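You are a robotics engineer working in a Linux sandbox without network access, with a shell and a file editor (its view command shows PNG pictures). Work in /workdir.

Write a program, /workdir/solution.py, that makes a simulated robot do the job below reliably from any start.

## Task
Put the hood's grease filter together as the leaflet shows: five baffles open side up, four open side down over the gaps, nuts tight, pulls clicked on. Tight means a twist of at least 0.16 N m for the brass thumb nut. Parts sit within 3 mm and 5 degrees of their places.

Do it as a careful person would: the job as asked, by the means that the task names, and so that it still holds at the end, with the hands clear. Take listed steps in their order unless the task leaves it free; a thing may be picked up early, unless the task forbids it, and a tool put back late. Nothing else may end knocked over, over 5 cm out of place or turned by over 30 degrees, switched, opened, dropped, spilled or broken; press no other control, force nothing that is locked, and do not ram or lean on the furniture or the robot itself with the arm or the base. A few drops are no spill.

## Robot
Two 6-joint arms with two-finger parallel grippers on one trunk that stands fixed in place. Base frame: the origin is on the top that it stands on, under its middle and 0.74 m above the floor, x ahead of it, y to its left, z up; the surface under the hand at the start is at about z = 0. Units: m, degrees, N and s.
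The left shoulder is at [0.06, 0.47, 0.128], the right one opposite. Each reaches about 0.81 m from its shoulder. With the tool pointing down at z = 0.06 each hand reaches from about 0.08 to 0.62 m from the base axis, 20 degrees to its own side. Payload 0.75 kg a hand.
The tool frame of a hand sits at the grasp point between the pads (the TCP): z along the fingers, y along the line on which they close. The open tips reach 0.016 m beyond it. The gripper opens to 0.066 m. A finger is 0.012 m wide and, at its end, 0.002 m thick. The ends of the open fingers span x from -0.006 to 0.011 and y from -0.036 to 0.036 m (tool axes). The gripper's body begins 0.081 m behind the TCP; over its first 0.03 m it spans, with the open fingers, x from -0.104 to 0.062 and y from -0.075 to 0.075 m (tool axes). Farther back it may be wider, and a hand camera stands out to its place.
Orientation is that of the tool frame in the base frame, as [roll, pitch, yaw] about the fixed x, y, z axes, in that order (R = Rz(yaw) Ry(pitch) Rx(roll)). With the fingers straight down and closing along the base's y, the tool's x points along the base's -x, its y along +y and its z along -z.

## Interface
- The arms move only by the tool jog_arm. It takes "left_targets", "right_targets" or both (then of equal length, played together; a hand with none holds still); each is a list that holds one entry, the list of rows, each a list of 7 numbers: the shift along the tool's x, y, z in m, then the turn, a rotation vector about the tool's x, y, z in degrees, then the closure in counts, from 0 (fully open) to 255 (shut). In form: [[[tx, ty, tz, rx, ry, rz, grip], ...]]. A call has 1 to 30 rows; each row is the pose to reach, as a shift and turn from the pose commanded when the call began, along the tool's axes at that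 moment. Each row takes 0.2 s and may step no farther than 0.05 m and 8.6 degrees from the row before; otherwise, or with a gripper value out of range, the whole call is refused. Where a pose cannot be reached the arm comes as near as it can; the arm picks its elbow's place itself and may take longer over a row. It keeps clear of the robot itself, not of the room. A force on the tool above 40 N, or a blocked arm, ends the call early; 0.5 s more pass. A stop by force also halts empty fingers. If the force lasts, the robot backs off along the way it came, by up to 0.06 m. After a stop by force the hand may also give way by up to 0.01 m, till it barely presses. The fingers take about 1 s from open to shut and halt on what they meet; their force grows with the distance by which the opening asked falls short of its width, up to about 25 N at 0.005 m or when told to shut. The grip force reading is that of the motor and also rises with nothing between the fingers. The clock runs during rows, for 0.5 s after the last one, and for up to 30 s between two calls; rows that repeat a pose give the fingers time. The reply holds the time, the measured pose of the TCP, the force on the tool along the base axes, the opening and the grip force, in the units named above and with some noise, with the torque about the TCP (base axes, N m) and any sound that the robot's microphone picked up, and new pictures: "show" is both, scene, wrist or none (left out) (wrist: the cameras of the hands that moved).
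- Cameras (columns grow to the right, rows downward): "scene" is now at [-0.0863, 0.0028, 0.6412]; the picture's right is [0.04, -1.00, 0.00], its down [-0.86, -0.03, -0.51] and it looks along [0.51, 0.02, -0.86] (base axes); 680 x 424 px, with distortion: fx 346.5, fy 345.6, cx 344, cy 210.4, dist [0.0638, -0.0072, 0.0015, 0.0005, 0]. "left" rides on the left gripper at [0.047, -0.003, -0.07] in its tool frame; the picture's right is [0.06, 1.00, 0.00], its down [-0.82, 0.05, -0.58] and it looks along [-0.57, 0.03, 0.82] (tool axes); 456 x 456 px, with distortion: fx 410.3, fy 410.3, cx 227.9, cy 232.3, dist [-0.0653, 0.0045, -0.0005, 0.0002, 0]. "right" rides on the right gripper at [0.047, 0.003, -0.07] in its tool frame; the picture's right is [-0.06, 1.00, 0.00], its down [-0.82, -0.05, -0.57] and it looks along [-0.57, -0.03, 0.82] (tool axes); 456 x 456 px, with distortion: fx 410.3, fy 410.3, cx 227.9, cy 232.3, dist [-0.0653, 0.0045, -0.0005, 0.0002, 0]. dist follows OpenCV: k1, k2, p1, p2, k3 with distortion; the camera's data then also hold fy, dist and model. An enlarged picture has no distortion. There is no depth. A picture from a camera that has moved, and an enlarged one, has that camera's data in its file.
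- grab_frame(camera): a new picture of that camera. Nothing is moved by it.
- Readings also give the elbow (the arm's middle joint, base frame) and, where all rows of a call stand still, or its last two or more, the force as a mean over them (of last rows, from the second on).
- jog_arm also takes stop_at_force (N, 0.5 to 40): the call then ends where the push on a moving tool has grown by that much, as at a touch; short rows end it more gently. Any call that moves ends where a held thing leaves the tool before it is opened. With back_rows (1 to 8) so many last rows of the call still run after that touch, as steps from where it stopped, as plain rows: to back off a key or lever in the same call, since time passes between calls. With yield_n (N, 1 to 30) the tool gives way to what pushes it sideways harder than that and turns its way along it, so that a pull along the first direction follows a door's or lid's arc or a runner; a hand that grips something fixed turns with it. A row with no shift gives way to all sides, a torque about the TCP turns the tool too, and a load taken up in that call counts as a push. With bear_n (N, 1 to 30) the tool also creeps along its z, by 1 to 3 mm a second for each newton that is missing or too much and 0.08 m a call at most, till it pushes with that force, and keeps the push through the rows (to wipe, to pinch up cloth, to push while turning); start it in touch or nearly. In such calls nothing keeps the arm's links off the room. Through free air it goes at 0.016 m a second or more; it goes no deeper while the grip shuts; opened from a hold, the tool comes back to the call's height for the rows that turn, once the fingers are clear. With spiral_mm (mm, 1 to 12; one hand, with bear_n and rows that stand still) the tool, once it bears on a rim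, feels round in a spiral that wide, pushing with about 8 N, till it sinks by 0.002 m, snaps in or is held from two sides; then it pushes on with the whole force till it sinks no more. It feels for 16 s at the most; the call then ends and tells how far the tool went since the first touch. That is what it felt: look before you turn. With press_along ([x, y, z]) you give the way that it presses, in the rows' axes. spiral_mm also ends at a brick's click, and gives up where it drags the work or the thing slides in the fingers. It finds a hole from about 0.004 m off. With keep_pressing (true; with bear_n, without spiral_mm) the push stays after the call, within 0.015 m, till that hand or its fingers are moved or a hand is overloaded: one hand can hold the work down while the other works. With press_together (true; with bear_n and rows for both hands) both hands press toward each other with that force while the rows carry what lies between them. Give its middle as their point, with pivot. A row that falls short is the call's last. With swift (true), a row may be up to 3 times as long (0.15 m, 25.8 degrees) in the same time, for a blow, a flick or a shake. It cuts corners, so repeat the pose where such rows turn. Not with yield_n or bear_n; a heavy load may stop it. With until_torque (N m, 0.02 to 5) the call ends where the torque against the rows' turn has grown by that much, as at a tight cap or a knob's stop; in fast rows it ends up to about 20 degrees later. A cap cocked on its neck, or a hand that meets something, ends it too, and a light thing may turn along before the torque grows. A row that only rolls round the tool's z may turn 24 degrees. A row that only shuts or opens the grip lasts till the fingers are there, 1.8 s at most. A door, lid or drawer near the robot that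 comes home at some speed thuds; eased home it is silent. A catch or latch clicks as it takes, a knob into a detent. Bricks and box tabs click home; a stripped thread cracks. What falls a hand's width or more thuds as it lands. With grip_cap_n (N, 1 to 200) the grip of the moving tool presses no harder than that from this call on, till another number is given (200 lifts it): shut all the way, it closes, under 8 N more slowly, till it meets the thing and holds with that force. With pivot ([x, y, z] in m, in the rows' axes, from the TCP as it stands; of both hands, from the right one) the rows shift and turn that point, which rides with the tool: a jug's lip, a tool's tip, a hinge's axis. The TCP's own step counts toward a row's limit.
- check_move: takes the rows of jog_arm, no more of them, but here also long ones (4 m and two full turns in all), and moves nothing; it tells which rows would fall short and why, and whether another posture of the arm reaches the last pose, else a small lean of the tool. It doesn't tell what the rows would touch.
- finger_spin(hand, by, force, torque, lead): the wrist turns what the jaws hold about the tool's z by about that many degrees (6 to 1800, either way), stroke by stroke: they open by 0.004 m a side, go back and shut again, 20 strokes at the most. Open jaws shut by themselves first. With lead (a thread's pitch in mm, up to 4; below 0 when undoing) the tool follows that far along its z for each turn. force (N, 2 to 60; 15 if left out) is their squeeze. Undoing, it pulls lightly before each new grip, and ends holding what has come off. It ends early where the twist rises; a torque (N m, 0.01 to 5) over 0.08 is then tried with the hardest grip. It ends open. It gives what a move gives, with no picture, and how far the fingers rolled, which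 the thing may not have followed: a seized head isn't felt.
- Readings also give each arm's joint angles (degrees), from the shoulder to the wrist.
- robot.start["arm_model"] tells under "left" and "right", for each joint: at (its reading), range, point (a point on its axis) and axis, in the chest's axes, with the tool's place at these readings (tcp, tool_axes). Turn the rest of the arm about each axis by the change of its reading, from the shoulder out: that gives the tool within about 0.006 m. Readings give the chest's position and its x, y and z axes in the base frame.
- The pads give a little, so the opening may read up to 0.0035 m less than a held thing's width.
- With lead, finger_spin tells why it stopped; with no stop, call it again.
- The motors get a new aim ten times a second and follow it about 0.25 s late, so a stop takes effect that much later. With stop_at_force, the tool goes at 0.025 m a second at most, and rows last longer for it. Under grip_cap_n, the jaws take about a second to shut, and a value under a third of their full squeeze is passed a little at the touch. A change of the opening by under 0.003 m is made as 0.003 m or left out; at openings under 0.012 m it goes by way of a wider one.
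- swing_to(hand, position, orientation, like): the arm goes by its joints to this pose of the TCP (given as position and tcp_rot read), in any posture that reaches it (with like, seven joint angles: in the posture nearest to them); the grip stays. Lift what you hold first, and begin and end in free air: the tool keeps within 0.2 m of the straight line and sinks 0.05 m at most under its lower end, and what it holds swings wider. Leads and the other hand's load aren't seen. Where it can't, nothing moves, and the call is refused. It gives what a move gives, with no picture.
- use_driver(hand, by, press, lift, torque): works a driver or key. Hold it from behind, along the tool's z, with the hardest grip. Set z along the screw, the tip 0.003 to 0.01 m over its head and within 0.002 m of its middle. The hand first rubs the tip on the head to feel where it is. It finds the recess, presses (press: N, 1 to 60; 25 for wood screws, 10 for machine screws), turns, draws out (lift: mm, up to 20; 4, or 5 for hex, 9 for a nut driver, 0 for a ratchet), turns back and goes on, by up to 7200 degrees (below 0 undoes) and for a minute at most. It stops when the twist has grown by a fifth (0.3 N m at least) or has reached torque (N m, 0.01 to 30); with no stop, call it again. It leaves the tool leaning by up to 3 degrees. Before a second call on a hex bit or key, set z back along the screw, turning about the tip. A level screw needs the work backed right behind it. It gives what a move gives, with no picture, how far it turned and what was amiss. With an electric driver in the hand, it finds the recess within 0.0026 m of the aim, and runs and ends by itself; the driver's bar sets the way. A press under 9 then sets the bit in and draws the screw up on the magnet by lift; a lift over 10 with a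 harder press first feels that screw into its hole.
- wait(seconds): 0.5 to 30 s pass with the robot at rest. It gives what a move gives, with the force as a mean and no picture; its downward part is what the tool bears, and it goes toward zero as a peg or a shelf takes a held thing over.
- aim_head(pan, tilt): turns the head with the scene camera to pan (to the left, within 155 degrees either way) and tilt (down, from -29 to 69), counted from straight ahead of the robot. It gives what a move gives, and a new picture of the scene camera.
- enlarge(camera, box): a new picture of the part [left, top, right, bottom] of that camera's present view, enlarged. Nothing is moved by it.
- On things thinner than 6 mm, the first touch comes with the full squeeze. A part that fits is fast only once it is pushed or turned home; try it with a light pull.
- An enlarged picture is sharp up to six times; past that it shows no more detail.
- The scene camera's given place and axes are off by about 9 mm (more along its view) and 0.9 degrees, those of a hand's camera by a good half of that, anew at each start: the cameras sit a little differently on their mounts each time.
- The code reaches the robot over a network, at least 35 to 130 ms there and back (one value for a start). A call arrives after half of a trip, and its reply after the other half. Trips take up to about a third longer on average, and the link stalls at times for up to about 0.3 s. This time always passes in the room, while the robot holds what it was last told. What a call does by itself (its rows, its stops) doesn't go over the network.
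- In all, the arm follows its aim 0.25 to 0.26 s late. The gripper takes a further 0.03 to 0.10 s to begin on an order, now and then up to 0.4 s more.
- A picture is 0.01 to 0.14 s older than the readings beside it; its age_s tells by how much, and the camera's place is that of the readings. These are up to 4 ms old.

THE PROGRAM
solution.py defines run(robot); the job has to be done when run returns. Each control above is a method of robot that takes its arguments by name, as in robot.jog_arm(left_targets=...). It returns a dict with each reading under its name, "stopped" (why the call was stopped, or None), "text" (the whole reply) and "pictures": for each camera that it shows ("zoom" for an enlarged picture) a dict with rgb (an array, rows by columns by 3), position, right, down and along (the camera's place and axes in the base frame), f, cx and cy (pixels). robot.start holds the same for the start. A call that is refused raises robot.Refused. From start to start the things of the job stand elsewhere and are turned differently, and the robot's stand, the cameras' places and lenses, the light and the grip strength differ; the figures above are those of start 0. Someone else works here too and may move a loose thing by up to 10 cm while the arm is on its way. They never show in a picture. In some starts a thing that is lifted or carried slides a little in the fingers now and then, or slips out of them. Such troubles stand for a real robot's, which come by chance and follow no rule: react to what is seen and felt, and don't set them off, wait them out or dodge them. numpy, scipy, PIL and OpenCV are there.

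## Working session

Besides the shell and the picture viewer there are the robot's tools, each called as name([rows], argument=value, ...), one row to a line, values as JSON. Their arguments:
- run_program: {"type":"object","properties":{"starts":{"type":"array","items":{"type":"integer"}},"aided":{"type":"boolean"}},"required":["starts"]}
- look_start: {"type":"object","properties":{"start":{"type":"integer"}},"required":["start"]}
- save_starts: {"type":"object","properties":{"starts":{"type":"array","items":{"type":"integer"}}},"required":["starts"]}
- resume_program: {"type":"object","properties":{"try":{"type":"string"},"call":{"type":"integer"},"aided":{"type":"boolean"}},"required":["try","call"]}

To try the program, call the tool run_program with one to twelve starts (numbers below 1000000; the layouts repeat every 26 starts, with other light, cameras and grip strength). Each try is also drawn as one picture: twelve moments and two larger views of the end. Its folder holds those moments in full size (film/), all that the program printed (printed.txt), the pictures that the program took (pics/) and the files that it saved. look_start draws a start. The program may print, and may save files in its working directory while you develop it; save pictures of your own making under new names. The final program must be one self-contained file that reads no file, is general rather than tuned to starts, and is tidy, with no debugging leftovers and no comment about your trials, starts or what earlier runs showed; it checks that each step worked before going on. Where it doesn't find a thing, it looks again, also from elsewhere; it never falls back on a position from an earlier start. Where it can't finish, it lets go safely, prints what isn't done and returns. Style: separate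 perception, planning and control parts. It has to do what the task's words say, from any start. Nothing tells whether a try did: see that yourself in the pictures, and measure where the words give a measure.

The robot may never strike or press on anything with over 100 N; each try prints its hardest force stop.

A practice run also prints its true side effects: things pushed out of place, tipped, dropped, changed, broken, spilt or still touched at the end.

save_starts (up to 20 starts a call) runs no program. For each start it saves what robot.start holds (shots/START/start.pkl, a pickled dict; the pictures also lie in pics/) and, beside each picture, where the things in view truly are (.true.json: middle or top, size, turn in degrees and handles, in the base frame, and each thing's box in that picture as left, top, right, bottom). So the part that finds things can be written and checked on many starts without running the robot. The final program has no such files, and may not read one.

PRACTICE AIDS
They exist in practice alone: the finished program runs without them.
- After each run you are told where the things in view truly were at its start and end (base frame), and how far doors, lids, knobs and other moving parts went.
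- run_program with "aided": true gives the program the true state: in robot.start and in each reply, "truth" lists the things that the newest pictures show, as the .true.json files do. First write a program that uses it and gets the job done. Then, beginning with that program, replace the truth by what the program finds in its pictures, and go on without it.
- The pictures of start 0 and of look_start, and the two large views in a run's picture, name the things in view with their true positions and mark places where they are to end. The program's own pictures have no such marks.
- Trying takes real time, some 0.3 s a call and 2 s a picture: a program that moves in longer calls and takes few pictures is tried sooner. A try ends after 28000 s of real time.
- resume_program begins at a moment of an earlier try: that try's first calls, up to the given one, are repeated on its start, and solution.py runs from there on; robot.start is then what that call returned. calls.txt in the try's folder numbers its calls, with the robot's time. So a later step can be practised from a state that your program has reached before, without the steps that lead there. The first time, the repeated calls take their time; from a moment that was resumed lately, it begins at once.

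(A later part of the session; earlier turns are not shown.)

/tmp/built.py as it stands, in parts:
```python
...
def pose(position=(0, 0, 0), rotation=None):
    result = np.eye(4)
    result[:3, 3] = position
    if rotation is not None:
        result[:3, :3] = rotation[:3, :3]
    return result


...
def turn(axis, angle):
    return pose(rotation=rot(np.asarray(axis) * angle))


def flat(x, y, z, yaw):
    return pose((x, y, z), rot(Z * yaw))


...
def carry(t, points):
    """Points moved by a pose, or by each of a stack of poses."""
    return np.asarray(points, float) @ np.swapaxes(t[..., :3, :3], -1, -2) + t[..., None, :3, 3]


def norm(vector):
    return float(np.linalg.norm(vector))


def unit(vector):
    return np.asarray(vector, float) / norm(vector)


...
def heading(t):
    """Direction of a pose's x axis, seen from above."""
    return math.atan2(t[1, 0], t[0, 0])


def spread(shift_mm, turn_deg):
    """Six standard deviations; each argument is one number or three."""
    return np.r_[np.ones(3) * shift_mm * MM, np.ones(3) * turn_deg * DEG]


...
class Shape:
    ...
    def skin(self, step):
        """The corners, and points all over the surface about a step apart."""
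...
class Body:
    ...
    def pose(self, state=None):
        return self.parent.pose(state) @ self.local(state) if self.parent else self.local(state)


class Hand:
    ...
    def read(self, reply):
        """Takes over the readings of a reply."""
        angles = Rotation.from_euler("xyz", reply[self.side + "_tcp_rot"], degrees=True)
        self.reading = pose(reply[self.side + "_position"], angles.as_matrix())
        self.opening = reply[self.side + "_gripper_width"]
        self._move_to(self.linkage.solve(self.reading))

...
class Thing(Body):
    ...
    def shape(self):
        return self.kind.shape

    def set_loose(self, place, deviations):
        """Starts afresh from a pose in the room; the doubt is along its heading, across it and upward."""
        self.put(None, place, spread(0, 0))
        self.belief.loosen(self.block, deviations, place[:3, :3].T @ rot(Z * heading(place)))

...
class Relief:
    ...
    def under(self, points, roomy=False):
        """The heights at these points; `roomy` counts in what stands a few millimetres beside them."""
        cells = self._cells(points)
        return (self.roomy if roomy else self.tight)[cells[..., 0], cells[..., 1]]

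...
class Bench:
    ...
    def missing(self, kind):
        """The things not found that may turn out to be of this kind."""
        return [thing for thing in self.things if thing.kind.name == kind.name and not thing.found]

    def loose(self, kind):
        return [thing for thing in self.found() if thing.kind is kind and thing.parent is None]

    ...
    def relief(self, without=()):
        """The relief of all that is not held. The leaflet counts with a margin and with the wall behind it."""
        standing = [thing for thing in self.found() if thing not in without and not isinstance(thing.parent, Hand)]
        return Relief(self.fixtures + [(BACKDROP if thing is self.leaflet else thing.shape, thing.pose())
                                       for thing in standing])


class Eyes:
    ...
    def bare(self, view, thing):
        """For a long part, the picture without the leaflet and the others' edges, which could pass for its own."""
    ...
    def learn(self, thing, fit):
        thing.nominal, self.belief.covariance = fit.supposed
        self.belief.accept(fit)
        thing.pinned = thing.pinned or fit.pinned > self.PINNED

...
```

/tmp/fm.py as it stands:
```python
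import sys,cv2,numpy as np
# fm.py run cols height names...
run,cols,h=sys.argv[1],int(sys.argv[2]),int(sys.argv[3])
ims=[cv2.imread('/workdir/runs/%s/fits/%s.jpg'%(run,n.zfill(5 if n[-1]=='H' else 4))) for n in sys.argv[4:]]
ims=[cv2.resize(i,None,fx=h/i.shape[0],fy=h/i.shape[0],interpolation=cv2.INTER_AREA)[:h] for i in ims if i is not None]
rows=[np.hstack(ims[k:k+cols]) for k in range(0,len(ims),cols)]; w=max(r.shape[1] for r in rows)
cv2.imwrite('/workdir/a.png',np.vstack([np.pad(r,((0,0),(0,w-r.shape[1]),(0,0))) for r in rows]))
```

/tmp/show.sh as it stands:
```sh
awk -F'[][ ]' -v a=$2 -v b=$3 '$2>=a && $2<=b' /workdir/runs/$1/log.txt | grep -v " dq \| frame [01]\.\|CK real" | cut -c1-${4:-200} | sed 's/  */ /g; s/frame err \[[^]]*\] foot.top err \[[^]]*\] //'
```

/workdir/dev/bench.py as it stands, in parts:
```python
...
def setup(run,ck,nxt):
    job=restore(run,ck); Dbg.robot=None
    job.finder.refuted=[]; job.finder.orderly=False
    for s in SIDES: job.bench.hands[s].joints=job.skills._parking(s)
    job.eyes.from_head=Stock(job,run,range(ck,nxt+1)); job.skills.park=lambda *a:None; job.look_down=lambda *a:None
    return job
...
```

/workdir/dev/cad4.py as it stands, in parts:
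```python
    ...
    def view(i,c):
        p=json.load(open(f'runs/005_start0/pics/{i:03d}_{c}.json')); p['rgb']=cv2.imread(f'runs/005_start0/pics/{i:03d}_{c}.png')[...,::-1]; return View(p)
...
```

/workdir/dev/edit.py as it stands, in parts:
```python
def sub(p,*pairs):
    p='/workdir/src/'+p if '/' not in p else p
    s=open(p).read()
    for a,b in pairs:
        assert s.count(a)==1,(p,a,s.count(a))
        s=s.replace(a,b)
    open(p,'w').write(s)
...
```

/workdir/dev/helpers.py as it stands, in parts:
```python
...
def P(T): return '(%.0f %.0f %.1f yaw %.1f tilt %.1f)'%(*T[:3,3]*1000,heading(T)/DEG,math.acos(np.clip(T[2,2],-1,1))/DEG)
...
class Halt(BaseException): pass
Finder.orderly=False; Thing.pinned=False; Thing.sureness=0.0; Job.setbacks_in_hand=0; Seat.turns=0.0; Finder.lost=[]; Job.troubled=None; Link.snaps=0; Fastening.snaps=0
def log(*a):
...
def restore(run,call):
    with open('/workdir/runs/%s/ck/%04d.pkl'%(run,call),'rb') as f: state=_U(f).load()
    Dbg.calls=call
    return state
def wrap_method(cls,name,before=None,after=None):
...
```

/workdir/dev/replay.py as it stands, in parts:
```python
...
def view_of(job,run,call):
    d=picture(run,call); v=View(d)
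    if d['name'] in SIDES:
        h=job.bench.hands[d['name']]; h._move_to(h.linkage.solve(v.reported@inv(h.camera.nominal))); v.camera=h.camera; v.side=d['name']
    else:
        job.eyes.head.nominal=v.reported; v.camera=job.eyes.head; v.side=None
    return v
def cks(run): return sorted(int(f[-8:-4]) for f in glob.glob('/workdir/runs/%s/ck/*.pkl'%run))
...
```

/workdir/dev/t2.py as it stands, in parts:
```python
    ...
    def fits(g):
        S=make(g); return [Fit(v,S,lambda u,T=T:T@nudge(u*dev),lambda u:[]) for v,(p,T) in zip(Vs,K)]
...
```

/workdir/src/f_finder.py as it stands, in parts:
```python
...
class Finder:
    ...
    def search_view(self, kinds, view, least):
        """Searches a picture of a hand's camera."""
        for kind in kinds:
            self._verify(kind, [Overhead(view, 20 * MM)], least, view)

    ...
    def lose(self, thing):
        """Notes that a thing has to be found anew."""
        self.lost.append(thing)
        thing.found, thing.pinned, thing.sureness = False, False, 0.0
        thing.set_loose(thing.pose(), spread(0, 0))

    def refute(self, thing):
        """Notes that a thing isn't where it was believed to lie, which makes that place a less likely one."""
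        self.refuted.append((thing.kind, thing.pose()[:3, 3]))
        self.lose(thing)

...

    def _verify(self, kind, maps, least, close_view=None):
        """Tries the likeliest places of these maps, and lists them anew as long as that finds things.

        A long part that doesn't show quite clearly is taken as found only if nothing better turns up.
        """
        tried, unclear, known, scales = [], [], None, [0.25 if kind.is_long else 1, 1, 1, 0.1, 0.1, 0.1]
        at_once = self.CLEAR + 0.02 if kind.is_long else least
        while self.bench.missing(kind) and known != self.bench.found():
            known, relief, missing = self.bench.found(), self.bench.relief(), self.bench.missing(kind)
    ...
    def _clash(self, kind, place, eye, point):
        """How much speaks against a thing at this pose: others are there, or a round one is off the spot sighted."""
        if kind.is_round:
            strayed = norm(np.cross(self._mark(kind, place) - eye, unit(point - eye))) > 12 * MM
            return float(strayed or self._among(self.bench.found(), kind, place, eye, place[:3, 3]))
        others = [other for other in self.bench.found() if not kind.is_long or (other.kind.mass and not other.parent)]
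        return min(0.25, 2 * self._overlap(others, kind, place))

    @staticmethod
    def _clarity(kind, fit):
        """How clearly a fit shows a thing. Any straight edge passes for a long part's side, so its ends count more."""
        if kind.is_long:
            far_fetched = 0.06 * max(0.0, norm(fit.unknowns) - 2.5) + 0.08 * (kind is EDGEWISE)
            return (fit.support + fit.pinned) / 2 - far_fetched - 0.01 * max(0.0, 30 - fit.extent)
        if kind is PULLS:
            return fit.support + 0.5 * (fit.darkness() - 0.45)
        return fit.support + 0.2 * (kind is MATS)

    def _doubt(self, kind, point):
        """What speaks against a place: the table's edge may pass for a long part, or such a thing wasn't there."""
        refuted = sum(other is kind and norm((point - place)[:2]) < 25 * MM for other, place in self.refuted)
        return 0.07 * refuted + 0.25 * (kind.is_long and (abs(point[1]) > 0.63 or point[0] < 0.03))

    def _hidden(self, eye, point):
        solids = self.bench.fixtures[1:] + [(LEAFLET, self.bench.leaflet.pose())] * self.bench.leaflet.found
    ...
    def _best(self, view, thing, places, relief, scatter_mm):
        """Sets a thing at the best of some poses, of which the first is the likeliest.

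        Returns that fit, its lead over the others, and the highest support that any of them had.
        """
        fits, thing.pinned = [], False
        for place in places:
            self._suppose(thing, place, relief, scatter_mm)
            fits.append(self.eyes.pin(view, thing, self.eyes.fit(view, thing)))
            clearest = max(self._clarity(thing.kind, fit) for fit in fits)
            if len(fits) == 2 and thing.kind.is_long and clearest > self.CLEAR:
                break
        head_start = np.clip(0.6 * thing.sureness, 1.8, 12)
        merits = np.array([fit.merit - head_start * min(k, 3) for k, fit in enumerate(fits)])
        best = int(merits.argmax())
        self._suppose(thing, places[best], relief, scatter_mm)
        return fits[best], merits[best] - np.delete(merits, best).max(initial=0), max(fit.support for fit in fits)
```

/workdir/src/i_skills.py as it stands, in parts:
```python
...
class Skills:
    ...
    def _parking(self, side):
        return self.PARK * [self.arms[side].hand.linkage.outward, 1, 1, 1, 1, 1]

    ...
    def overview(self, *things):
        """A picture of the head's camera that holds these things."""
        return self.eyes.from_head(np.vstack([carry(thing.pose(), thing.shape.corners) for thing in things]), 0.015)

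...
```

```bash
cd /workdir; python3 /tmp/fm.py 041_start231 4 456 362 364 393 423 455 458 462 491; sh /tmp/show.sh 041_start231 362 364 170 | tail -32
```

```text
[362 560s] NO w baffle 0.64/p0.50 ext 94 u 1.9 [ 0.4 2.8 -0.5 5.4 -0.1 -0.9] of 0.62/15 0.64/22 0.49/3 0.52/7 0.62/10 0.67/21 0.54/9 0.47/7 0.64/7 0.57/6 0.57/5 0.5
[362 560s] try baffle (317 -130 44.0 yaw 1.5 tilt 5.0)
[362 560s] NO w baffle 0.62/p0.45 ext 104 u 2.9 [ 0.8 -0.3 -3.9 -19.7 1.1 -0.7] of 0.52/6 0.60/17 0.55/7 0.62/13 0.62/11 0.62/18 0.55/10 0.48/7 0.61/8 0.50/4 0.
[362 560s] try baffle (319 -129 44.0 yaw 1.5 tilt 5.0)
[362 560s] NO w baffle 0.61/p0.47 ext 103 u 3.0 [ 0.8 -0.2 -2.8 -20.4 2. -0.9] of 0.60/13 0.67/16 0.63/13 0.63/14 0.62/14 0.61/17 0.54/8 0.47/6 0.61/8 0.51/4 0
[362 560s] try baffle (412 -252 24.0 yaw 76.0 tilt 4.1)
[362 560s] NO w baffle 0.81/p0.00 ext 49 u 5.5 [ 1.3 -1.4 1. 20.5 14.5 -4.9] of 0.27/-6 0.27/-3 0.80/-1 0.81/-0 0.27/-6 0.81/-10 0.82/-10 0.36/-4 0.31/-5 (#3)
[362 560s] try baffle (429 -263 29.0 yaw 81.1 tilt 0.0)
[362 560s] NO w baffle 0.81/p0.32 ext 38 u 4.2 [ 6.4 6.1 -2.1 -12.4 -5.6 -9.5] of 0.45/-4 0.44/-4 0.41/-6 0.50/-4 0.81/-0 0.81/-0 0.69/1 0.74/2 0.81/4 0.79/0 0.
[362 560s] try baffle (451 -263 29.0 yaw 85.8 tilt 0.2)
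[362 560s] NO w baffle 0.74/p0.31 ext 40 u 3.1 [ 5. -7.9 7.1 -12.3 -2.1 -3.1] of 0.41/-10 0.42/-10 0.48/-8 0.57/-7 0.24/-13 0.63/6 0.61/5 0.65/6 0.74/8 0.31/-9
[362 560s] try baffle (308 -145 30.0 yaw -16.0 tilt 7.7)
[362 560s] NO w baffle 0.34/p0.41 ext 54 u 1.9 [ 18.1 -10.3 2.3 4.2 -0.8 -0.2] of 0.22/-14 0.31/-5 0.27/-15 0.30/-13 0.24/-13 0.34/-5 (#5)
[362 560s] try baffle (360 -99 25.0 yaw 0.0 tilt 7.3)
[362 560s] NO w baffle 0.64/p0.41 ext 92 u 4.1 [ -0.6 -23.2 10.1 -19. 0.2 0.6] of 0.34/-8 0.31/-13 0.63/7 0.64/12 0.53/-5 0.51/-3 0.20/-13 0.46/-1 0.37/-5 (#3)
[362 560s] try baffle (323 -128 45.0 yaw 1.0 tilt 5.3)
[362 560s] NO w baffle 0.69/p0.30 ext 73 u 1.9 [ 0. -0.7 -4.1 4.4 1.8 0. ] of 0.69/20 0.53/13 0.55/7 0.54/7 0.64/10 0.55/9 0.56/11 0.49/6 0.61/6 0.59/7 0.60/10 0.
[362 560s] try baffle (325 -128 45.0 yaw 1.1 tilt 5.3)
[362 560s] NO w baffle 0.70/p0.31 ext 71 u 1.7 [-2.2 -0.7 -2.2 4.7 0.1 -0.1] of 0.70/21 0.53/12 0.65/13 0.61/13 0.53/4 0.54/9 0.55/10 0.49/6 0.61/7 0.62/8 0.56/7 0.
[362 560s] cands baffle 0.59(423 -261 88) 0.58(279 -138 2) 0.55(298 -72 0) 0.52(273 -155 2) 0.52(324 -72 2) 0.50(331 -122 0) 0.50(294 -137 0) 0.49(300 -122 0) 0.48(322 
[362 560s] try baffle (405 -255 25.0 yaw 88.0 tilt 0.0)
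[362 560s] NO w baffle 0.77/p0.00 ext 51 u 2.8 [ -1.3 16.2 0.7 -11.9 -1.2 -1.7] of 0.43/1 0.40/0 0.60/8 0.59/8 0.71/10 0.66/6 0.63/2 0.64/6 0.77/15 0.77/14 0.52/
[362 560s] try baffle (423 -258 31.0 yaw 88.7 tilt 0.3)
[362 560s] NO w baffle 0.74/p0.40 ext 54 u 2.1 [ 2.7 -2.2 0.9 -11.9 -0.5 -3.2] of 0.36/-6 0.36/-6 0.61/8 0.59/7 0.48/0 0.47/-0 0.59/6 0.62/7 0.74/16 0.76/16 0.6
[362 560s] try baffle (422 -255 30.0 yaw 91.0 tilt 0.4)
[362 560s] NO w baffle 0.76/p0.00 ext 50 u 1.9 [ 4.6 -0.5 0.5 -11.9 0.2 0.7] of 0.36/-6 0.39/-5 0.55/3 0.61/9 0.49/-0 0.49/-1 0.61/6 0.63/8 0.63/6 0.76/17 0.6
[362 560s] try baffle (274 -139 16.0 yaw 2.0 tilt 0.0)
[362 560s] ok w baffle 0.94/p0.88 ext 46 u 1.4 [ 0.5 2.8 -5.7 5.3 -1.1 -1. ] of 0.79/13 0.94/24 0.91/14 (#1)
[362 560s] PICK upper baffle play 8 [ 0. -72.] right (280 -136 10.3 yaw 0.9 tilt 5.4) grip [34. -4.4 28.5 14. -0. 0. ] 0.5s
[364 593s] try baffle (280 -136 10.3 yaw 0.9 tilt 5.4)
[364 593s] NO w baffle 0.67/p0.66 ext 54 u 1.2 [ 0.6 1.5 2.7 -7.4 0.4 -0.2] of 0.55/3 0.67/15 0.65/3 0.69/4 (#1)
[364 593s] SETBACK the baffle isn't where it was
```

View /workdir/a.png

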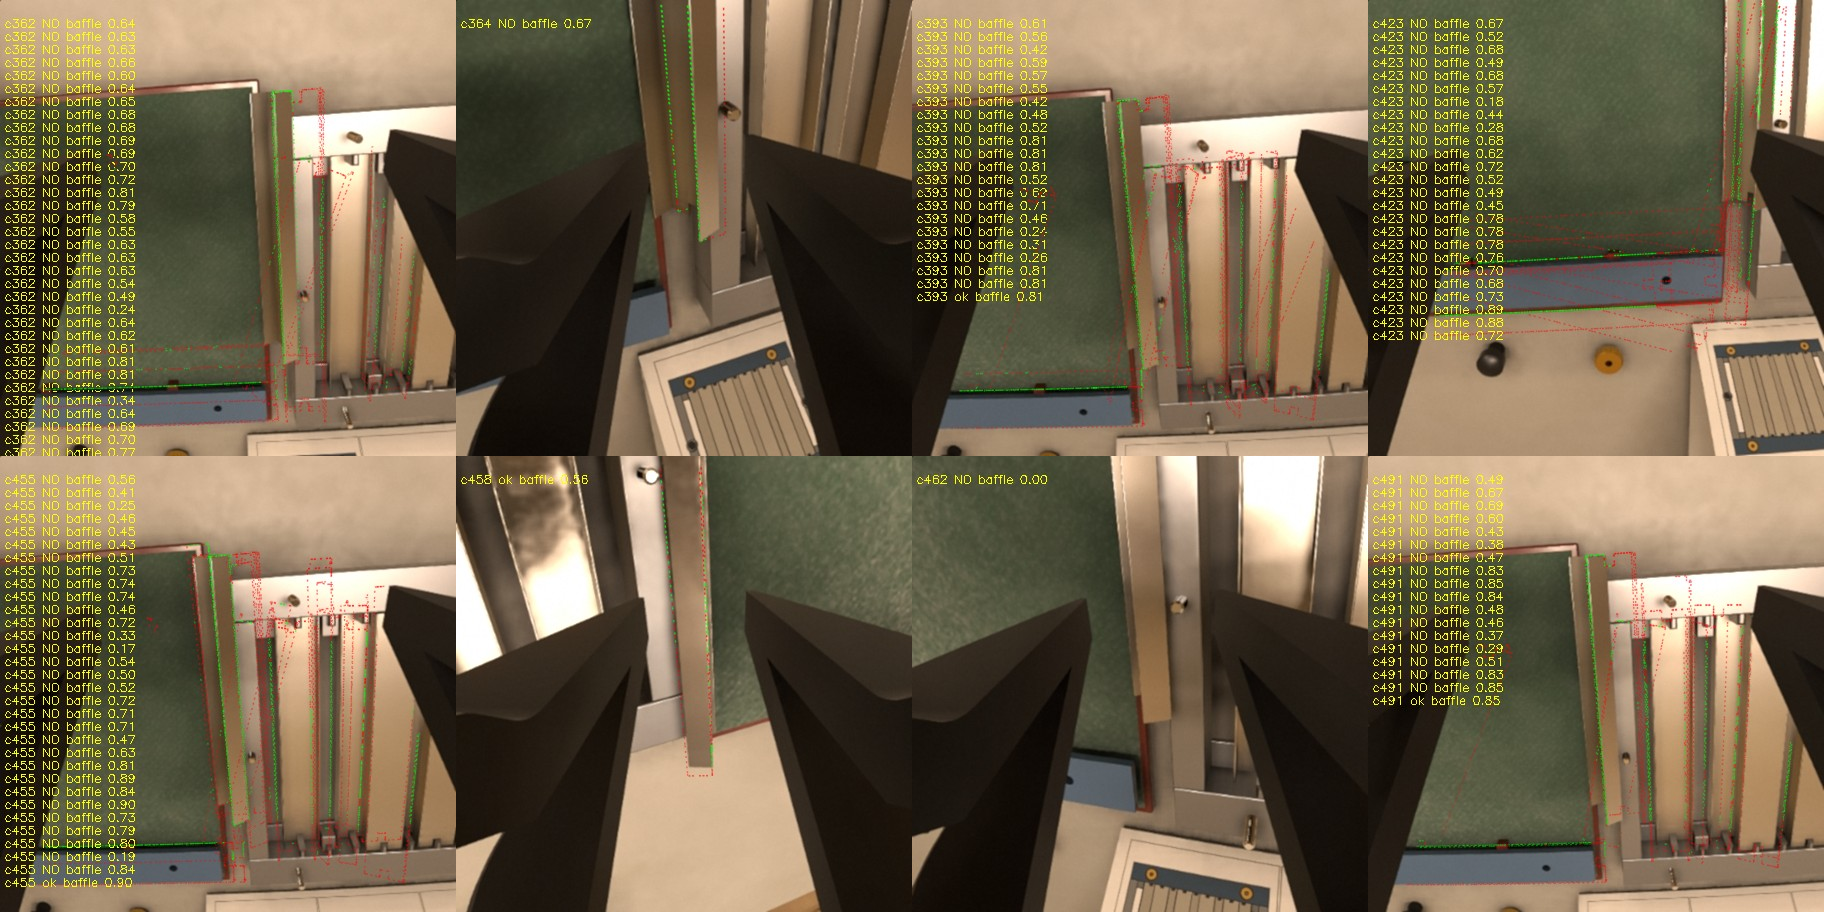

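```bash
cd /workdir/dev; export OMP_NUM_THREADS=1 OPENBLAS_NUM_THREADS=1; cat replay.py; cat > /tmp/e3.py <<'E'
from edit import *
sub('f_finder.py',
("""            far_fetched = 0.06 * max(0.0, norm(fit.unknowns) - 2.5) + 0.08 * (kind is EDGEWISE)
            return (fit.support + fit.pinned) / 2 - far_fetched - 0.01 * max(0.0, 30 - fit.extent)
""","""            _, *eye = inv(fit.fitted)[:3, 3]
            edge_on = abs(unit(eye)[0 if kind is EDGEWISE else 1]) < math.sin(9 * DEG)
            far_fetched = 0.06 * max(0.0, norm(fit.unknowns) - 2.5) + 0.08 * (kind is EDGEWISE) + min(fit.sunk, 0.25)
            scanty = 0.01 * max(0.0, 30 - fit.extent) + edge_on * (1.05 - fit.support)
            return (fit.support + fit.pinned) / 2 - far_fetched - scanty
"""),
("""        \"\"\"How clearly a fit shows a thing. Any straight edge passes for a long part's side, so its ends count more.\"\"\"
""","""        \"\"\"How clearly a fit shows a thing.

        Any straight edge passes for a long part's side, and for several of them if it is seen edge on.
        So its ends count more, and so does whatever makes its pose an unlikely one.
        \"\"\"
"""),
("""    @staticmethod
    def _ground(""","""    @staticmethod
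    def _sunk(kind, place, relief):
        \"\"\"The share of a long part at this pose that would lie well within the table or other things.\"\"\"
        points = carry(place, kind.shape.skin(8 * MM))
        heights = relief.under(points + box((-3, 3), (-3, 3), (0,))[:, None] * MM).min(axis=0)
        return float((points[:, 2] < heights - 3 * MM).mean()) * kind.is_long

    @staticmethod
    def _ground("""),
("""            fits.append(self.eyes.pin(view, thing, self.eyes.fit(view, thing)))
            clearest = max(self._clarity(thing.kind, fit) for fit in fits)
            if len(fits) == 2 and thing.kind.is_long and clearest > self.CLEAR:
                break
""","""            fit = self.eyes.pin(view, thing, self.eyes.fit(view, thing))
            fit.sunk = self._sunk(thing.kind, view.camera.pose() @ fit.fitted, relief)
            fit.merit -= 40 * fit.sunk
            fits.append(fit)
            clearest = max(self._clarity(thing.kind, fit) for fit in fits)
            if len(fits) == 2 and thing.kind is BAFFLES and clearest > self.CLEAR:
                break
"""))
E
PYTHONPATH=. python3 /tmp/e3.py; cat > /tmp/w2.py <<'E'
exec(open('/workdir/dev/bench.py').read().split("if __name__")[0])
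run='041_start231'; K=cks(run)
S=[]; wrap_method(Finder,'_best',after=lambda self,r,dt,v,t,*a:S.append((r[0].merit,'%s%s %.2f/%.2f e%.0f m%.0f l%.0f sunk %.2f %s'%('E'*(t.kind is EDGEWISE),t.kind.name[-6:],r[0].support,r[0].pinned,r[0].extent,r[0].merit,r[1],r[0].sunk,P(v.camera.pose()@r[0].fitted)))))
def done(self,r,dt,*a):
    _,txt=max(S,key=lambda s:s[0]); S.clear()
    if r>0.55: print('    ','ok' if r>=a[-1] else 'NO','%.2f'%r,txt)
wrap_method(Finder,'_discover',before=lambda *a:S.clear(),after=done)
for call in map(int,sys.argv[1:]):
    job=restore(run,max(k for k in K if k<call)); Dbg.robot=None; job.finder.refuted=[]
    job.bench.hands['left'].joints=job.skills._parking('left'); job.bench.hands['right'].opening=0.066
    v=view_of(job,run,call); t=job.bench.missing(BAFFLES)[0]; t0=time.time()
    job.finder.search_view([BAFFLES,EDGEWISE],v,0.68); print(call,t.found and (t.kind is EDGEWISE,P(t.pose())),'%.0fs'%(time.time()-t0),flush=True)
E
(python3 /tmp/w2.py 362 393 423 > /tmp/s1.txt 2>&1 &); python3 /tmp/w2.py 425 455 491; sleep 10; cat /tmp/s1.txt
```

```text
"""offline replay of stored pictures against checkpoints"""
import json,re,os,glob
from pm import pics as _pics
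def picture(run,call,_c={}):
    if run not in _c: _c[run]=_pics(run)
    f=_c[run][call]; d=json.load(open(f[:-4]+'.json')); d['rgb']=cv2.imread(f)[...,::-1]
    d['name']=f[:-4].split('_')[-1]
    return d
def view_of(job,run,call):
    d=picture(run,call); v=View(d)
    if d['name'] in SIDES:
        h=job.bench.hands[d['name']]; h._move_to(h.linkage.solve(v.reported@inv(h.camera.nominal))); v.camera=h.camera; v.side=d['name']
    else:
        job.eyes.head.nominal=v.reported; v.camera=job.eyes.head; v.side=None
    return v
def cks(run): return sorted(int(f[-8:-4]) for f in glob.glob('/workdir/runs/%s/ck/*.pkl'%run))
def loglines(run):
    out=[]
    for l in open('/workdir/runs/%s/log.txt'%run):
        m=re.match(r'\[(\d+) \d+s\] (.*)',l)
        if m: out.append((int(m.group(1)),re.sub(' +',' ',m.group(2).strip())))
    return out
def nums(s): return np.array([float(x) for x in re.findall(r'-?\d+\.?\d*',s)])
     NO 0.74 baffle 0.87/0.83 e55 m15 l10 sunk 0.00 (282 -152 28.1 yaw 1.6 tilt 5.7)
     NO 0.73 baffle 0.80/0.80 e61 m16 l7 sunk 0.00 (283 -154 29.6 yaw 1.3 tilt 3.6)
     NO 0.73 baffle 0.85/0.83 e39 m8 l1 sunk 0.05 (283 -149 23.7 yaw 0.9 tilt 172.2)
     ok 0.80 baffle 0.83/0.87 e30 m7 l2 sunk 0.04 (283 -140 20.2 yaw -0.8 tilt 143.5)
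425 (False, '(283 -140 20.3 yaw -0.8 tilt 143.5)') 19s
     ok 0.81 Ebaffle 0.89/0.89 e63 m30 l12 sunk 0.00 (279 -147 23.0 yaw 0.9 tilt 24.9)
455 (True, '(279 -146 23.0 yaw 0.9 tilt 24.8)') 24s
     NO 0.71 baffle 0.74/0.69 e54 m17 l3 sunk 0.00 (426 -254 35.4 yaw 89.7 tilt 38.8)
     ok 0.71 baffle 0.74/0.69 e54 m17 l3 sunk 0.00 (426 -254 35.4 yaw 89.7 tilt 38.8)
491 (False, '(426 -254 35.4 yaw 89.7 tilt 38.8)') 27s
     NO 0.58 baffle 0.69/0.55 e92 m22 l3 sunk 0.00 (279 -130 36.7 yaw 1.1 tilt 8.2)
     NO 0.62 baffle 0.68/0.55 e101 m27 l9 sunk 0.00 (279 -129 34.5 yaw 1.2 tilt 4.3)
     NO 0.56 baffle 0.60/0.52 e42 m7 l0 sunk 0.00 (293 -59 29.6 yaw 2.9 tilt 21.7)
     NO 0.58 baffle 0.67/0.55 e92 m20 l1 sunk 0.00 (279 -129 35.7 yaw 1.0 tilt 9.2)
     NO 0.59 baffle 0.68/0.50 e64 m16 l13 sunk 0.00 (322 -129 41.1 yaw 1.1 tilt 6.5)
     NO 0.61 Ebaffle 0.82/0.80 e66 m22 l7 sunk 0.12 (280 -141 12.7 yaw 1.1 tilt 10.6)
     NO 0.68 Ebaffle 0.74/0.82 e79 m23 l3 sunk 0.02 (279 -141 19.8 yaw 1.0 tilt 10.1)
     NO 0.60 Ebaffle 0.82/0.79 e64 m22 l1 sunk 0.12 (280 -141 12.7 yaw 1.1 tilt 10.5)
     NO 0.63 Ebaffle 0.69/0.74 e91 m24 l11 sunk 0.00 (279 -148 25.1 yaw 1.2 tilt 32.1)
     ok 0.68 Ebaffle 0.74/0.82 e79 m23 l3 sunk 0.02 (279 -141 19.8 yaw 1.0 tilt 10.1)
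362 (True, '(279 -142 19.8 yaw 1.0 tilt 10.1)') 69s
```

```bash
cd /workdir/dev; export OMP_NUM_THREADS=1 OPENBLAS_NUM_THREADS=1; cat > /tmp/e4.py <<'E'
from edit import *
sub('f_finder.py',
("""    def _verify(self""","""    def askew(self):
        \"\"\"The loose baffles that lean or lie on other things, and that only one picture has shown so far.\"\"\"
        return [thing for thing in self.bench.loose(BAFFLES) + self.bench.loose(EDGEWISE) if not thing.examined
                and (thing.kind is EDGEWISE or abs(thing.pose()[2, 2]) < math.cos(6 * DEG)
                     or thing.pose()[2, 3] > 20 * MM)]

    def examine(self, views, thing):
        \"\"\"Tries every roll of a baffle on pictures from different sides. It is refuted if none fits them all.\"\"\"
        views, belief = [self.eyes.bare(view, thing) for view in views], self.bench.belief
        place, relief, start = thing.pose(), self.bench.relief([thing]), (belief.mean, belief.covariance)
        unrolled, accounts = flat(*place[:3, 3], heading(place)) @ turn(Y, -math.asin(place[2, 0])), []
        for thing.kind, roll, order in itertools.product((BAFFLES, EDGEWISE), ROLLS, (1, -1)):
            belief.mean, belief.covariance = (array.copy() for array in start)
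            thing.set_loose(unrolled @ roll, spread((6, 7, 7), (9, 2.5, 1.5)))
            fits = []
            for view in views[::order]:
                fits.append(self.eyes.fit(view, thing))
                self.eyes.learn(thing, fits[-1])
            merit = sum(fit.merit for fit in fits) - 80 * self._sunk(thing.kind, thing.pose(), relief)
            accounts.append((merit, np.mean([(fit.support, fit.pinned) for fit in fits]), thing.kind, thing.pose()))
        belief.mean, belief.covariance = start
        _, clarity, thing.kind, best = max(accounts, key=lambda account: account[0])
        thing.set_loose(best, spread(1.5, 1.5))
        thing.examined, thing.sureness = True, 20.0
        if clarity < 0.58:
            self.refute(thing)
        return clarity,_

    def _verify(self"""),
("thing.found, thing.pinned, thing.sureness = False, False, 0.0","thing.found, thing.pinned, thing.examined, thing.sureness = False, False, False, 0.0"))
E
PYTHONPATH=. python3 /tmp/e4.py; sed -i 's/^Finder.orderly=False; /Thing.examined=False; Finder.orderly=False; /' helpers.py; cat > /tmp/w3.py <<'E'
exec(open('/workdir/dev/bench.py').read().split("if __name__")[0])
run='041_start231'; K=cks(run)
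C=[(362,EDGEWISE,(279,-142,19.8),1,-10),(362,BAFFLES,(279,-129,34.5),1,4),(393,EDGEWISE,(280,-136,10.3),1,-5),(425,BAFFLES,(283,-140,20.3),-0.8,143),(425,BAFFLES,(283,-154,29.6),1,4),(455,EDGEWISE,(279,-146,23),1,-25),(491,BAFFLES,(426,-254,35.4),89.7,38),(491,BAFFLES,(322,-129,41),1,6),(491,BAFFLES,(293,-59,29.6),3,21),(491,BAFFLES,(279,-130,36),1,8)]
for call,kind,p,yaw,roll in C[int(sys.argv[1])::2]:
    ck=max(k for k in K if k<call); job=setup(run,ck,call)
    job.bench.hands['right'].opening=0.066
    t=job.bench.missing(BAFFLES)[0]; t.kind=kind; t.found=True; t.set_loose(flat(*np.array(p)*MM,yaw*DEG)@turn(X,roll*DEG),spread(0,0))
    h=job.skills.overview(t); v=view_of(job,run,call); t0=time.time()
    r=job.finder.examine([h,v],t); print(call,p,'->','%.2f m%.0f'%r,t.kind is EDGEWISE,P(t.pose()),'%.0fs'%(time.time()-t0),h.call,flush=True)
E
(python3 /tmp/w3.py 0 > /tmp/s1.txt 2>&1 &); python3 /tmp/w3.py 1; sleep 5; cat /tmp/s1.txt
```

```text
362 (279, -129, 34.5) -> 0.81 m22 True (279 -145 24.7 yaw 1.1 tilt 26.3) 5s 340
425 (283, -140, 20.3) -> 0.68 m18 True (282 -147 20.5 yaw 0.3 tilt 33.1) 5s 402
455 (279, -146, 23) -> 0.80 m31 True (279 -147 24.6 yaw 0.9 tilt 26.5) 5s 434
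491 (322, -129, 41) -> 0.42 m14 True (323 -137 40.4 yaw 1.0 tilt 2.8) 5s 476
491 (279, -130, 36) -> 0.72 m34 True (279 -147 28.1 yaw 0.4 tilt 26.9) 5s 471
362 (279, -142, 19.8) -> 0.72 m42 True (280 -144 21.9 yaw 1.1 tilt 18.5) 5s 340
393 (280, -136, 10.3) -> 0.81 m27 True (280 -146 23.8 yaw 1.0 tilt 26.9) 4s 375
425 (283, -154, 29.6) -> 0.76 m21 True (282 -146 19.5 yaw 0.6 tilt 18.9) 5s 407
491 (426, -254, 35.4) -> 0.57 m13 True (421 -254 30.1 yaw 89.3 tilt 139.7) 3s 473
491 (293, -59, 29.6) -> 0.25 m-13 False (290 -51 31.0 yaw 1.2 tilt 176.5) 5s 471
```

```bash
cd /workdir; ls; wc -l src/*; cat src/j_job.py
```

```text
a.png
dev
pics
runs
shots
solution.py
src
src_025
src_034
src_035
src_037
src_040
start0
   231 src/a_geometry.py
   230 src/b_models.py
   269 src/c_fit.py
   185 src/d_belief.py
   251 src/e_eyes.py
   381 src/f_finder.py
   341 src/g_planner.py
   146 src/h_arm.py
   483 src/i_skills.py
   215 src/j_job.py
  2732 total
# ======================================================================================
# The job
# ======================================================================================

class Job:
    """Works through the leaflet's steps, one move at a time, and plans anew after each."""

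    MOST_SETBACKS, MOST_MOVES = 10, 24
    PARTS = (BARS, MATS, BAFFLES, EDGEWISE, NUTS, PULLS)
    # The opening at which the fingers are looked at too (mm), the point of the frame, the distance, yaw and lean.
    CALIBRATION_VIEWS = ((66, (0, 0.05), 0.34, 0, 10), (50, (0.02, 0.02), 0.26, -40, 5),
                         (None, (0.06, 0.08), 0.22, 35, -5), (None, (-0.06, 0.06), 0.22, -80, 15),
                         (None, (0.03, 0.1), 0.2, 0, -10))
    # The points of each arm's half of the table at which its camera looks for a part that the head doesn't find.
    LOOKOUTS = ((0.13, 0.63), (0.4, 0.6), (0.6, 0.35), (0.35, 0.33), (0.1, 0.2), (0.32, 0.05))

    def __init__(self, robot):
        self.bench = Bench(robot.start)
        link = Link(robot, self.bench.hands)
        self.eyes = Eyes(link, self.bench)
        self.finder, self.planner = Finder(self.eyes), Planner(self.bench)
        self.skills = Skills(link, self.bench, self.eyes, self.finder, self.planner)
        self.fastening = Fastening(self.skills)
        self.steps = leaflet_steps()
        self.prepared, self.drawn = 0, False
        self.thing = self.seat = self.troubled = None
        self.searched_for, self.setbacks_in_hand = set(), 0

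    def open_seats(self):
        """The seats that are not done, step by step."""
        steps = [[seat for seat in step if not seat.done] for step in self.steps]
        return [step for step in steps if step]

    def work(self):
        """Goes on until all is done, or until one seat has taken too many tries."""
        preparations = [self.find_frame, *(functools.partial(self.calibrate, side) for side in SIDES), self.survey,
                        self.draw_frame]
        setbacks = moves = 0
        while self.open_seats() and setbacks <= self.MOST_SETBACKS and moves <= self.MOST_MOVES:
            left = sum(map(len, self.open_seats())) - self.prepared
            try:
                if self.prepared < len(preparations):
                    preparations[self.prepared]()
                    self.prepared += 1
                else:
                    self.advance()
            except Setback as setback:
                print(f"Trying again: {setback}.")
                setbacks += 1
                self.recover()
            moves += 1
            if sum(map(len, self.open_seats())) - self.prepared < left:
                setbacks = moves = 0

    def finish(self):
        """Puts down what is still held, takes the hands away and tells what isn't done."""
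        for side in SIDES:
            for _ in range(3):
                try:
                    if thing := self.bench.held(side):
                        self.skills.set_down(side, thing, self.planner.spot(side, thing))
                    self.skills.park(side)
                    break
                except Setback:
                    self.recover()
        undone = [seat.name for step in self.open_seats() for seat in step]
        print("Not done: " + ", ".join(undone) + "." if undone else "The grease filter is put together.")

    # --- getting ready

    def find_frame(self):
        self.skills.park(*SIDES)
        middle = [box((0.15, 0.55), (-0.33, 0.33), (0,))]
        for areas, least in (middle, 0.75), (Finder.TILES, 0.7), (middle, 0.62):
            self.finder.search([FRAMES], areas, least)
        if not self.bench.frame.found:
            raise Setback("the frame doesn't show")
        if not self.bench.leaflet.found:
            self.finder.find_leaflet()

    def calibrate(self, side):
        """Looks at the frame from several postures, which shows how the arm and its camera truly stand."""
        arm = self.skills.arms[side]
        outward, seen = arm.hand.linkage.outward, 0
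        for opening, (x, y), distance, yaw, lean in self.CALIBRATION_VIEWS:
            point = carry(self.bench.frame.pose(), [(x, y * outward, 0.02)])[0]
            arm.ask_opening(opening * MM if opening else FULL_OPENING)
            self.skills.go_to(side, self.planner.viewpoint(side, point, distance, [yaw * outward * DEG], lean * DEG))
            view = self.eyes.from_hand(side)
            if opening:
                self.eyes.see_fingers(view, side)
            seen += self.eyes.see_from_afar(view, self.bench.frame, 0.63)
        if seen < 4:
            arm.hand.forget()
            raise Setback(f"the {side} hand's camera doesn't show the frame")

    def survey(self):
        self.skills.park(*SIDES)
        self.finder.search(self.PARTS, Finder.TILES, 0.7)
        self.bench.fixtures += [(BAR_RESTS, bar.pose()) for bar in self.bench.loose(BARS)]

    def draw_frame(self):
        plan = self.planner.frame_pull()
        if plan and not self.drawn:
            self.drawn = True
            self.skills.draw_frame(*plan)

    # --- the work

    def advance(self):
        """Makes the next move: fastens a part that lies on its seat, goes on with a held one, or picks one up."""
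        seats, *later = self.open_seats()
        laid = next((seat for seat in seats if seat.thing), None)
        side = next((side for side in SIDES if self.bench.held(side)), None)
        if not self.bench.frame.found:
            self.find_frame()
        elif laid:
            self.thing = laid.thing
            (self.fastening.screw if laid.kind is NUTS else self.fastening.press)(laid)
        elif side:
            self.carry_on(side, self.bench.held(side), self.seat)
        elif self.troubled or self.finder.lost:
            self.take_stock(seats)
        else:
            self.fetch(seats, sum(later, []))

    def fetch(self, seats, later_seats):
        kind = seats[0].kind
        self.look_for(kind)
        pick = self.planner.next_pick(EDGEWISE, seats, []) or self.planner.next_pick(kind, seats, later_seats)
        if not pick:
            for thing in self.bench.loose(kind) + self.bench.loose(EDGEWISE):
                self.finder.refute(thing)
            raise Setback(f"no {kind.name} is to be seen that can be taken and brought to its seat")
        self.seat, self.thing, self.setbacks_in_hand = pick.seat, pick.thing, 0
        self.skills.pick(pick.side, pick.thing, pick.tool, pick.place, pick.play)

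    def carry_on(self, side, thing, seat):
        """Takes a held part one move nearer to its seat.

        One that keeps giving trouble, or that lay on its side, is laid down and found anew.
        """
        if self.setbacks_in_hand >= 2 or thing.kind is EDGEWISE:
            self.setbacks_in_hand = 0
            self.skills.set_down(side, thing, self.planner.spot(side, thing))
            self.finder.lose(thing)
            return
        move, plan = self.planner.next_move(side, thing, seat)
        if move == "pass":
            self.skills.pass_on(side, thing, *plan)
        elif move == "set down":
            self.skills.set_down(side, thing, plan)
        else:
            self.skills.lay_in(side, thing, seat, plan)

    def take_stock(self, seats):
        """After a setback, checks the parts near it and searches for those that have gone from their places."""
        self.skills.park(*SIDES)
        self.skills.check_frame()
        troubled, self.troubled = self.troubled, None
        if troubled and not troubled.parent:
            if self.seat in seats and self.finder.in_seat(troubled, self.seat):
                self.seat.take(troubled)
            for thing in self.finder.around(troubled, 0.11):
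                self.finder.still_there(self.skills.overview(thing), thing)
        lost = [(thing.kind, thing.pose()[:3, 3] * [1, 1, 0]) for thing in self.finder.lost if not thing.found]
        self.finder.lost = []
        areas = [point + box((-0.22, 0.22), (-0.24, 0.24), (0,)) for _, point in lost]
        self.finder.search(self.alike(*(kind for kind, _ in lost)), areas, 0.68)
        for (kind, point), yaw in itertools.product(lost[:2], (0, 90 * DEG)):
            side = min(SIDES, key=lambda side: norm(self.bench.hands[side].linkage.shoulder - point))
            self.look_down(side, kind, point, yaw, 0.68)

    def alike(self, *kinds):
        """The kinds as which parts of these kinds may be found."""
        return [other for other in self.PARTS if any(other.name == kind.name for kind in kinds)]

    def look_down(self, side, kind, point, yaw, least):
        """Searches around a point with a hand's camera, if a part of this kind is missing."""
        if self.bench.missing(kind):
            self.skills.arms[side].ask_opening(FULL_OPENING)
            self.skills.go_to(side, self.planner.viewpoint(side, point, 0.34, yaw + np.arange(8) * 45 * DEG, 15 * DEG))
            self.finder.search_view(self.alike(kind), self.eyes.from_hand(side), least)

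    def look_for(self, kind):
        """Searches for the missing parts of a kind: all over with the head's camera, then with the hands' cameras."""
        missing = self.bench.missing(kind)
        if not missing or (self.bench.loose(kind) and self.searched_for.issuperset(missing)):
            return
        self.skills.park(*SIDES)
        self.finder.search(self.alike(kind), Finder.TILES, 0.68)
        for (x, y), side in itertools.product(self.LOOKOUTS, SIDES[::-1]):
            self.look_down(side, kind, np.array([x, y * self.bench.hands[side].linkage.outward, 0]), 0, 0.62)
        if self.bench.missing(kind):
            self.skills.park(*SIDES)
            self.finder.search(self.alike(kind), Finder.TILES, 0.55)
        self.searched_for = set(self.bench.missing(kind))

    def recover(self):
        """Brings both hands into free air after a setback, and notes a part that has left the fingers."""
        if self.thing:
            self.thing.setbacks += 1
            self.troubled = self.thing
            self.setbacks_in_hand += 1
        for side in sorted(SIDES, key=lambda side: self.bench.held(side) is not None):
            try:
                self.skills.get_clear(side)
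            except Setback as setback:
                print(f"While getting clear, {setback}.")


def run(robot):
    job = Job(robot)
    job.work()
    job.finish()
```

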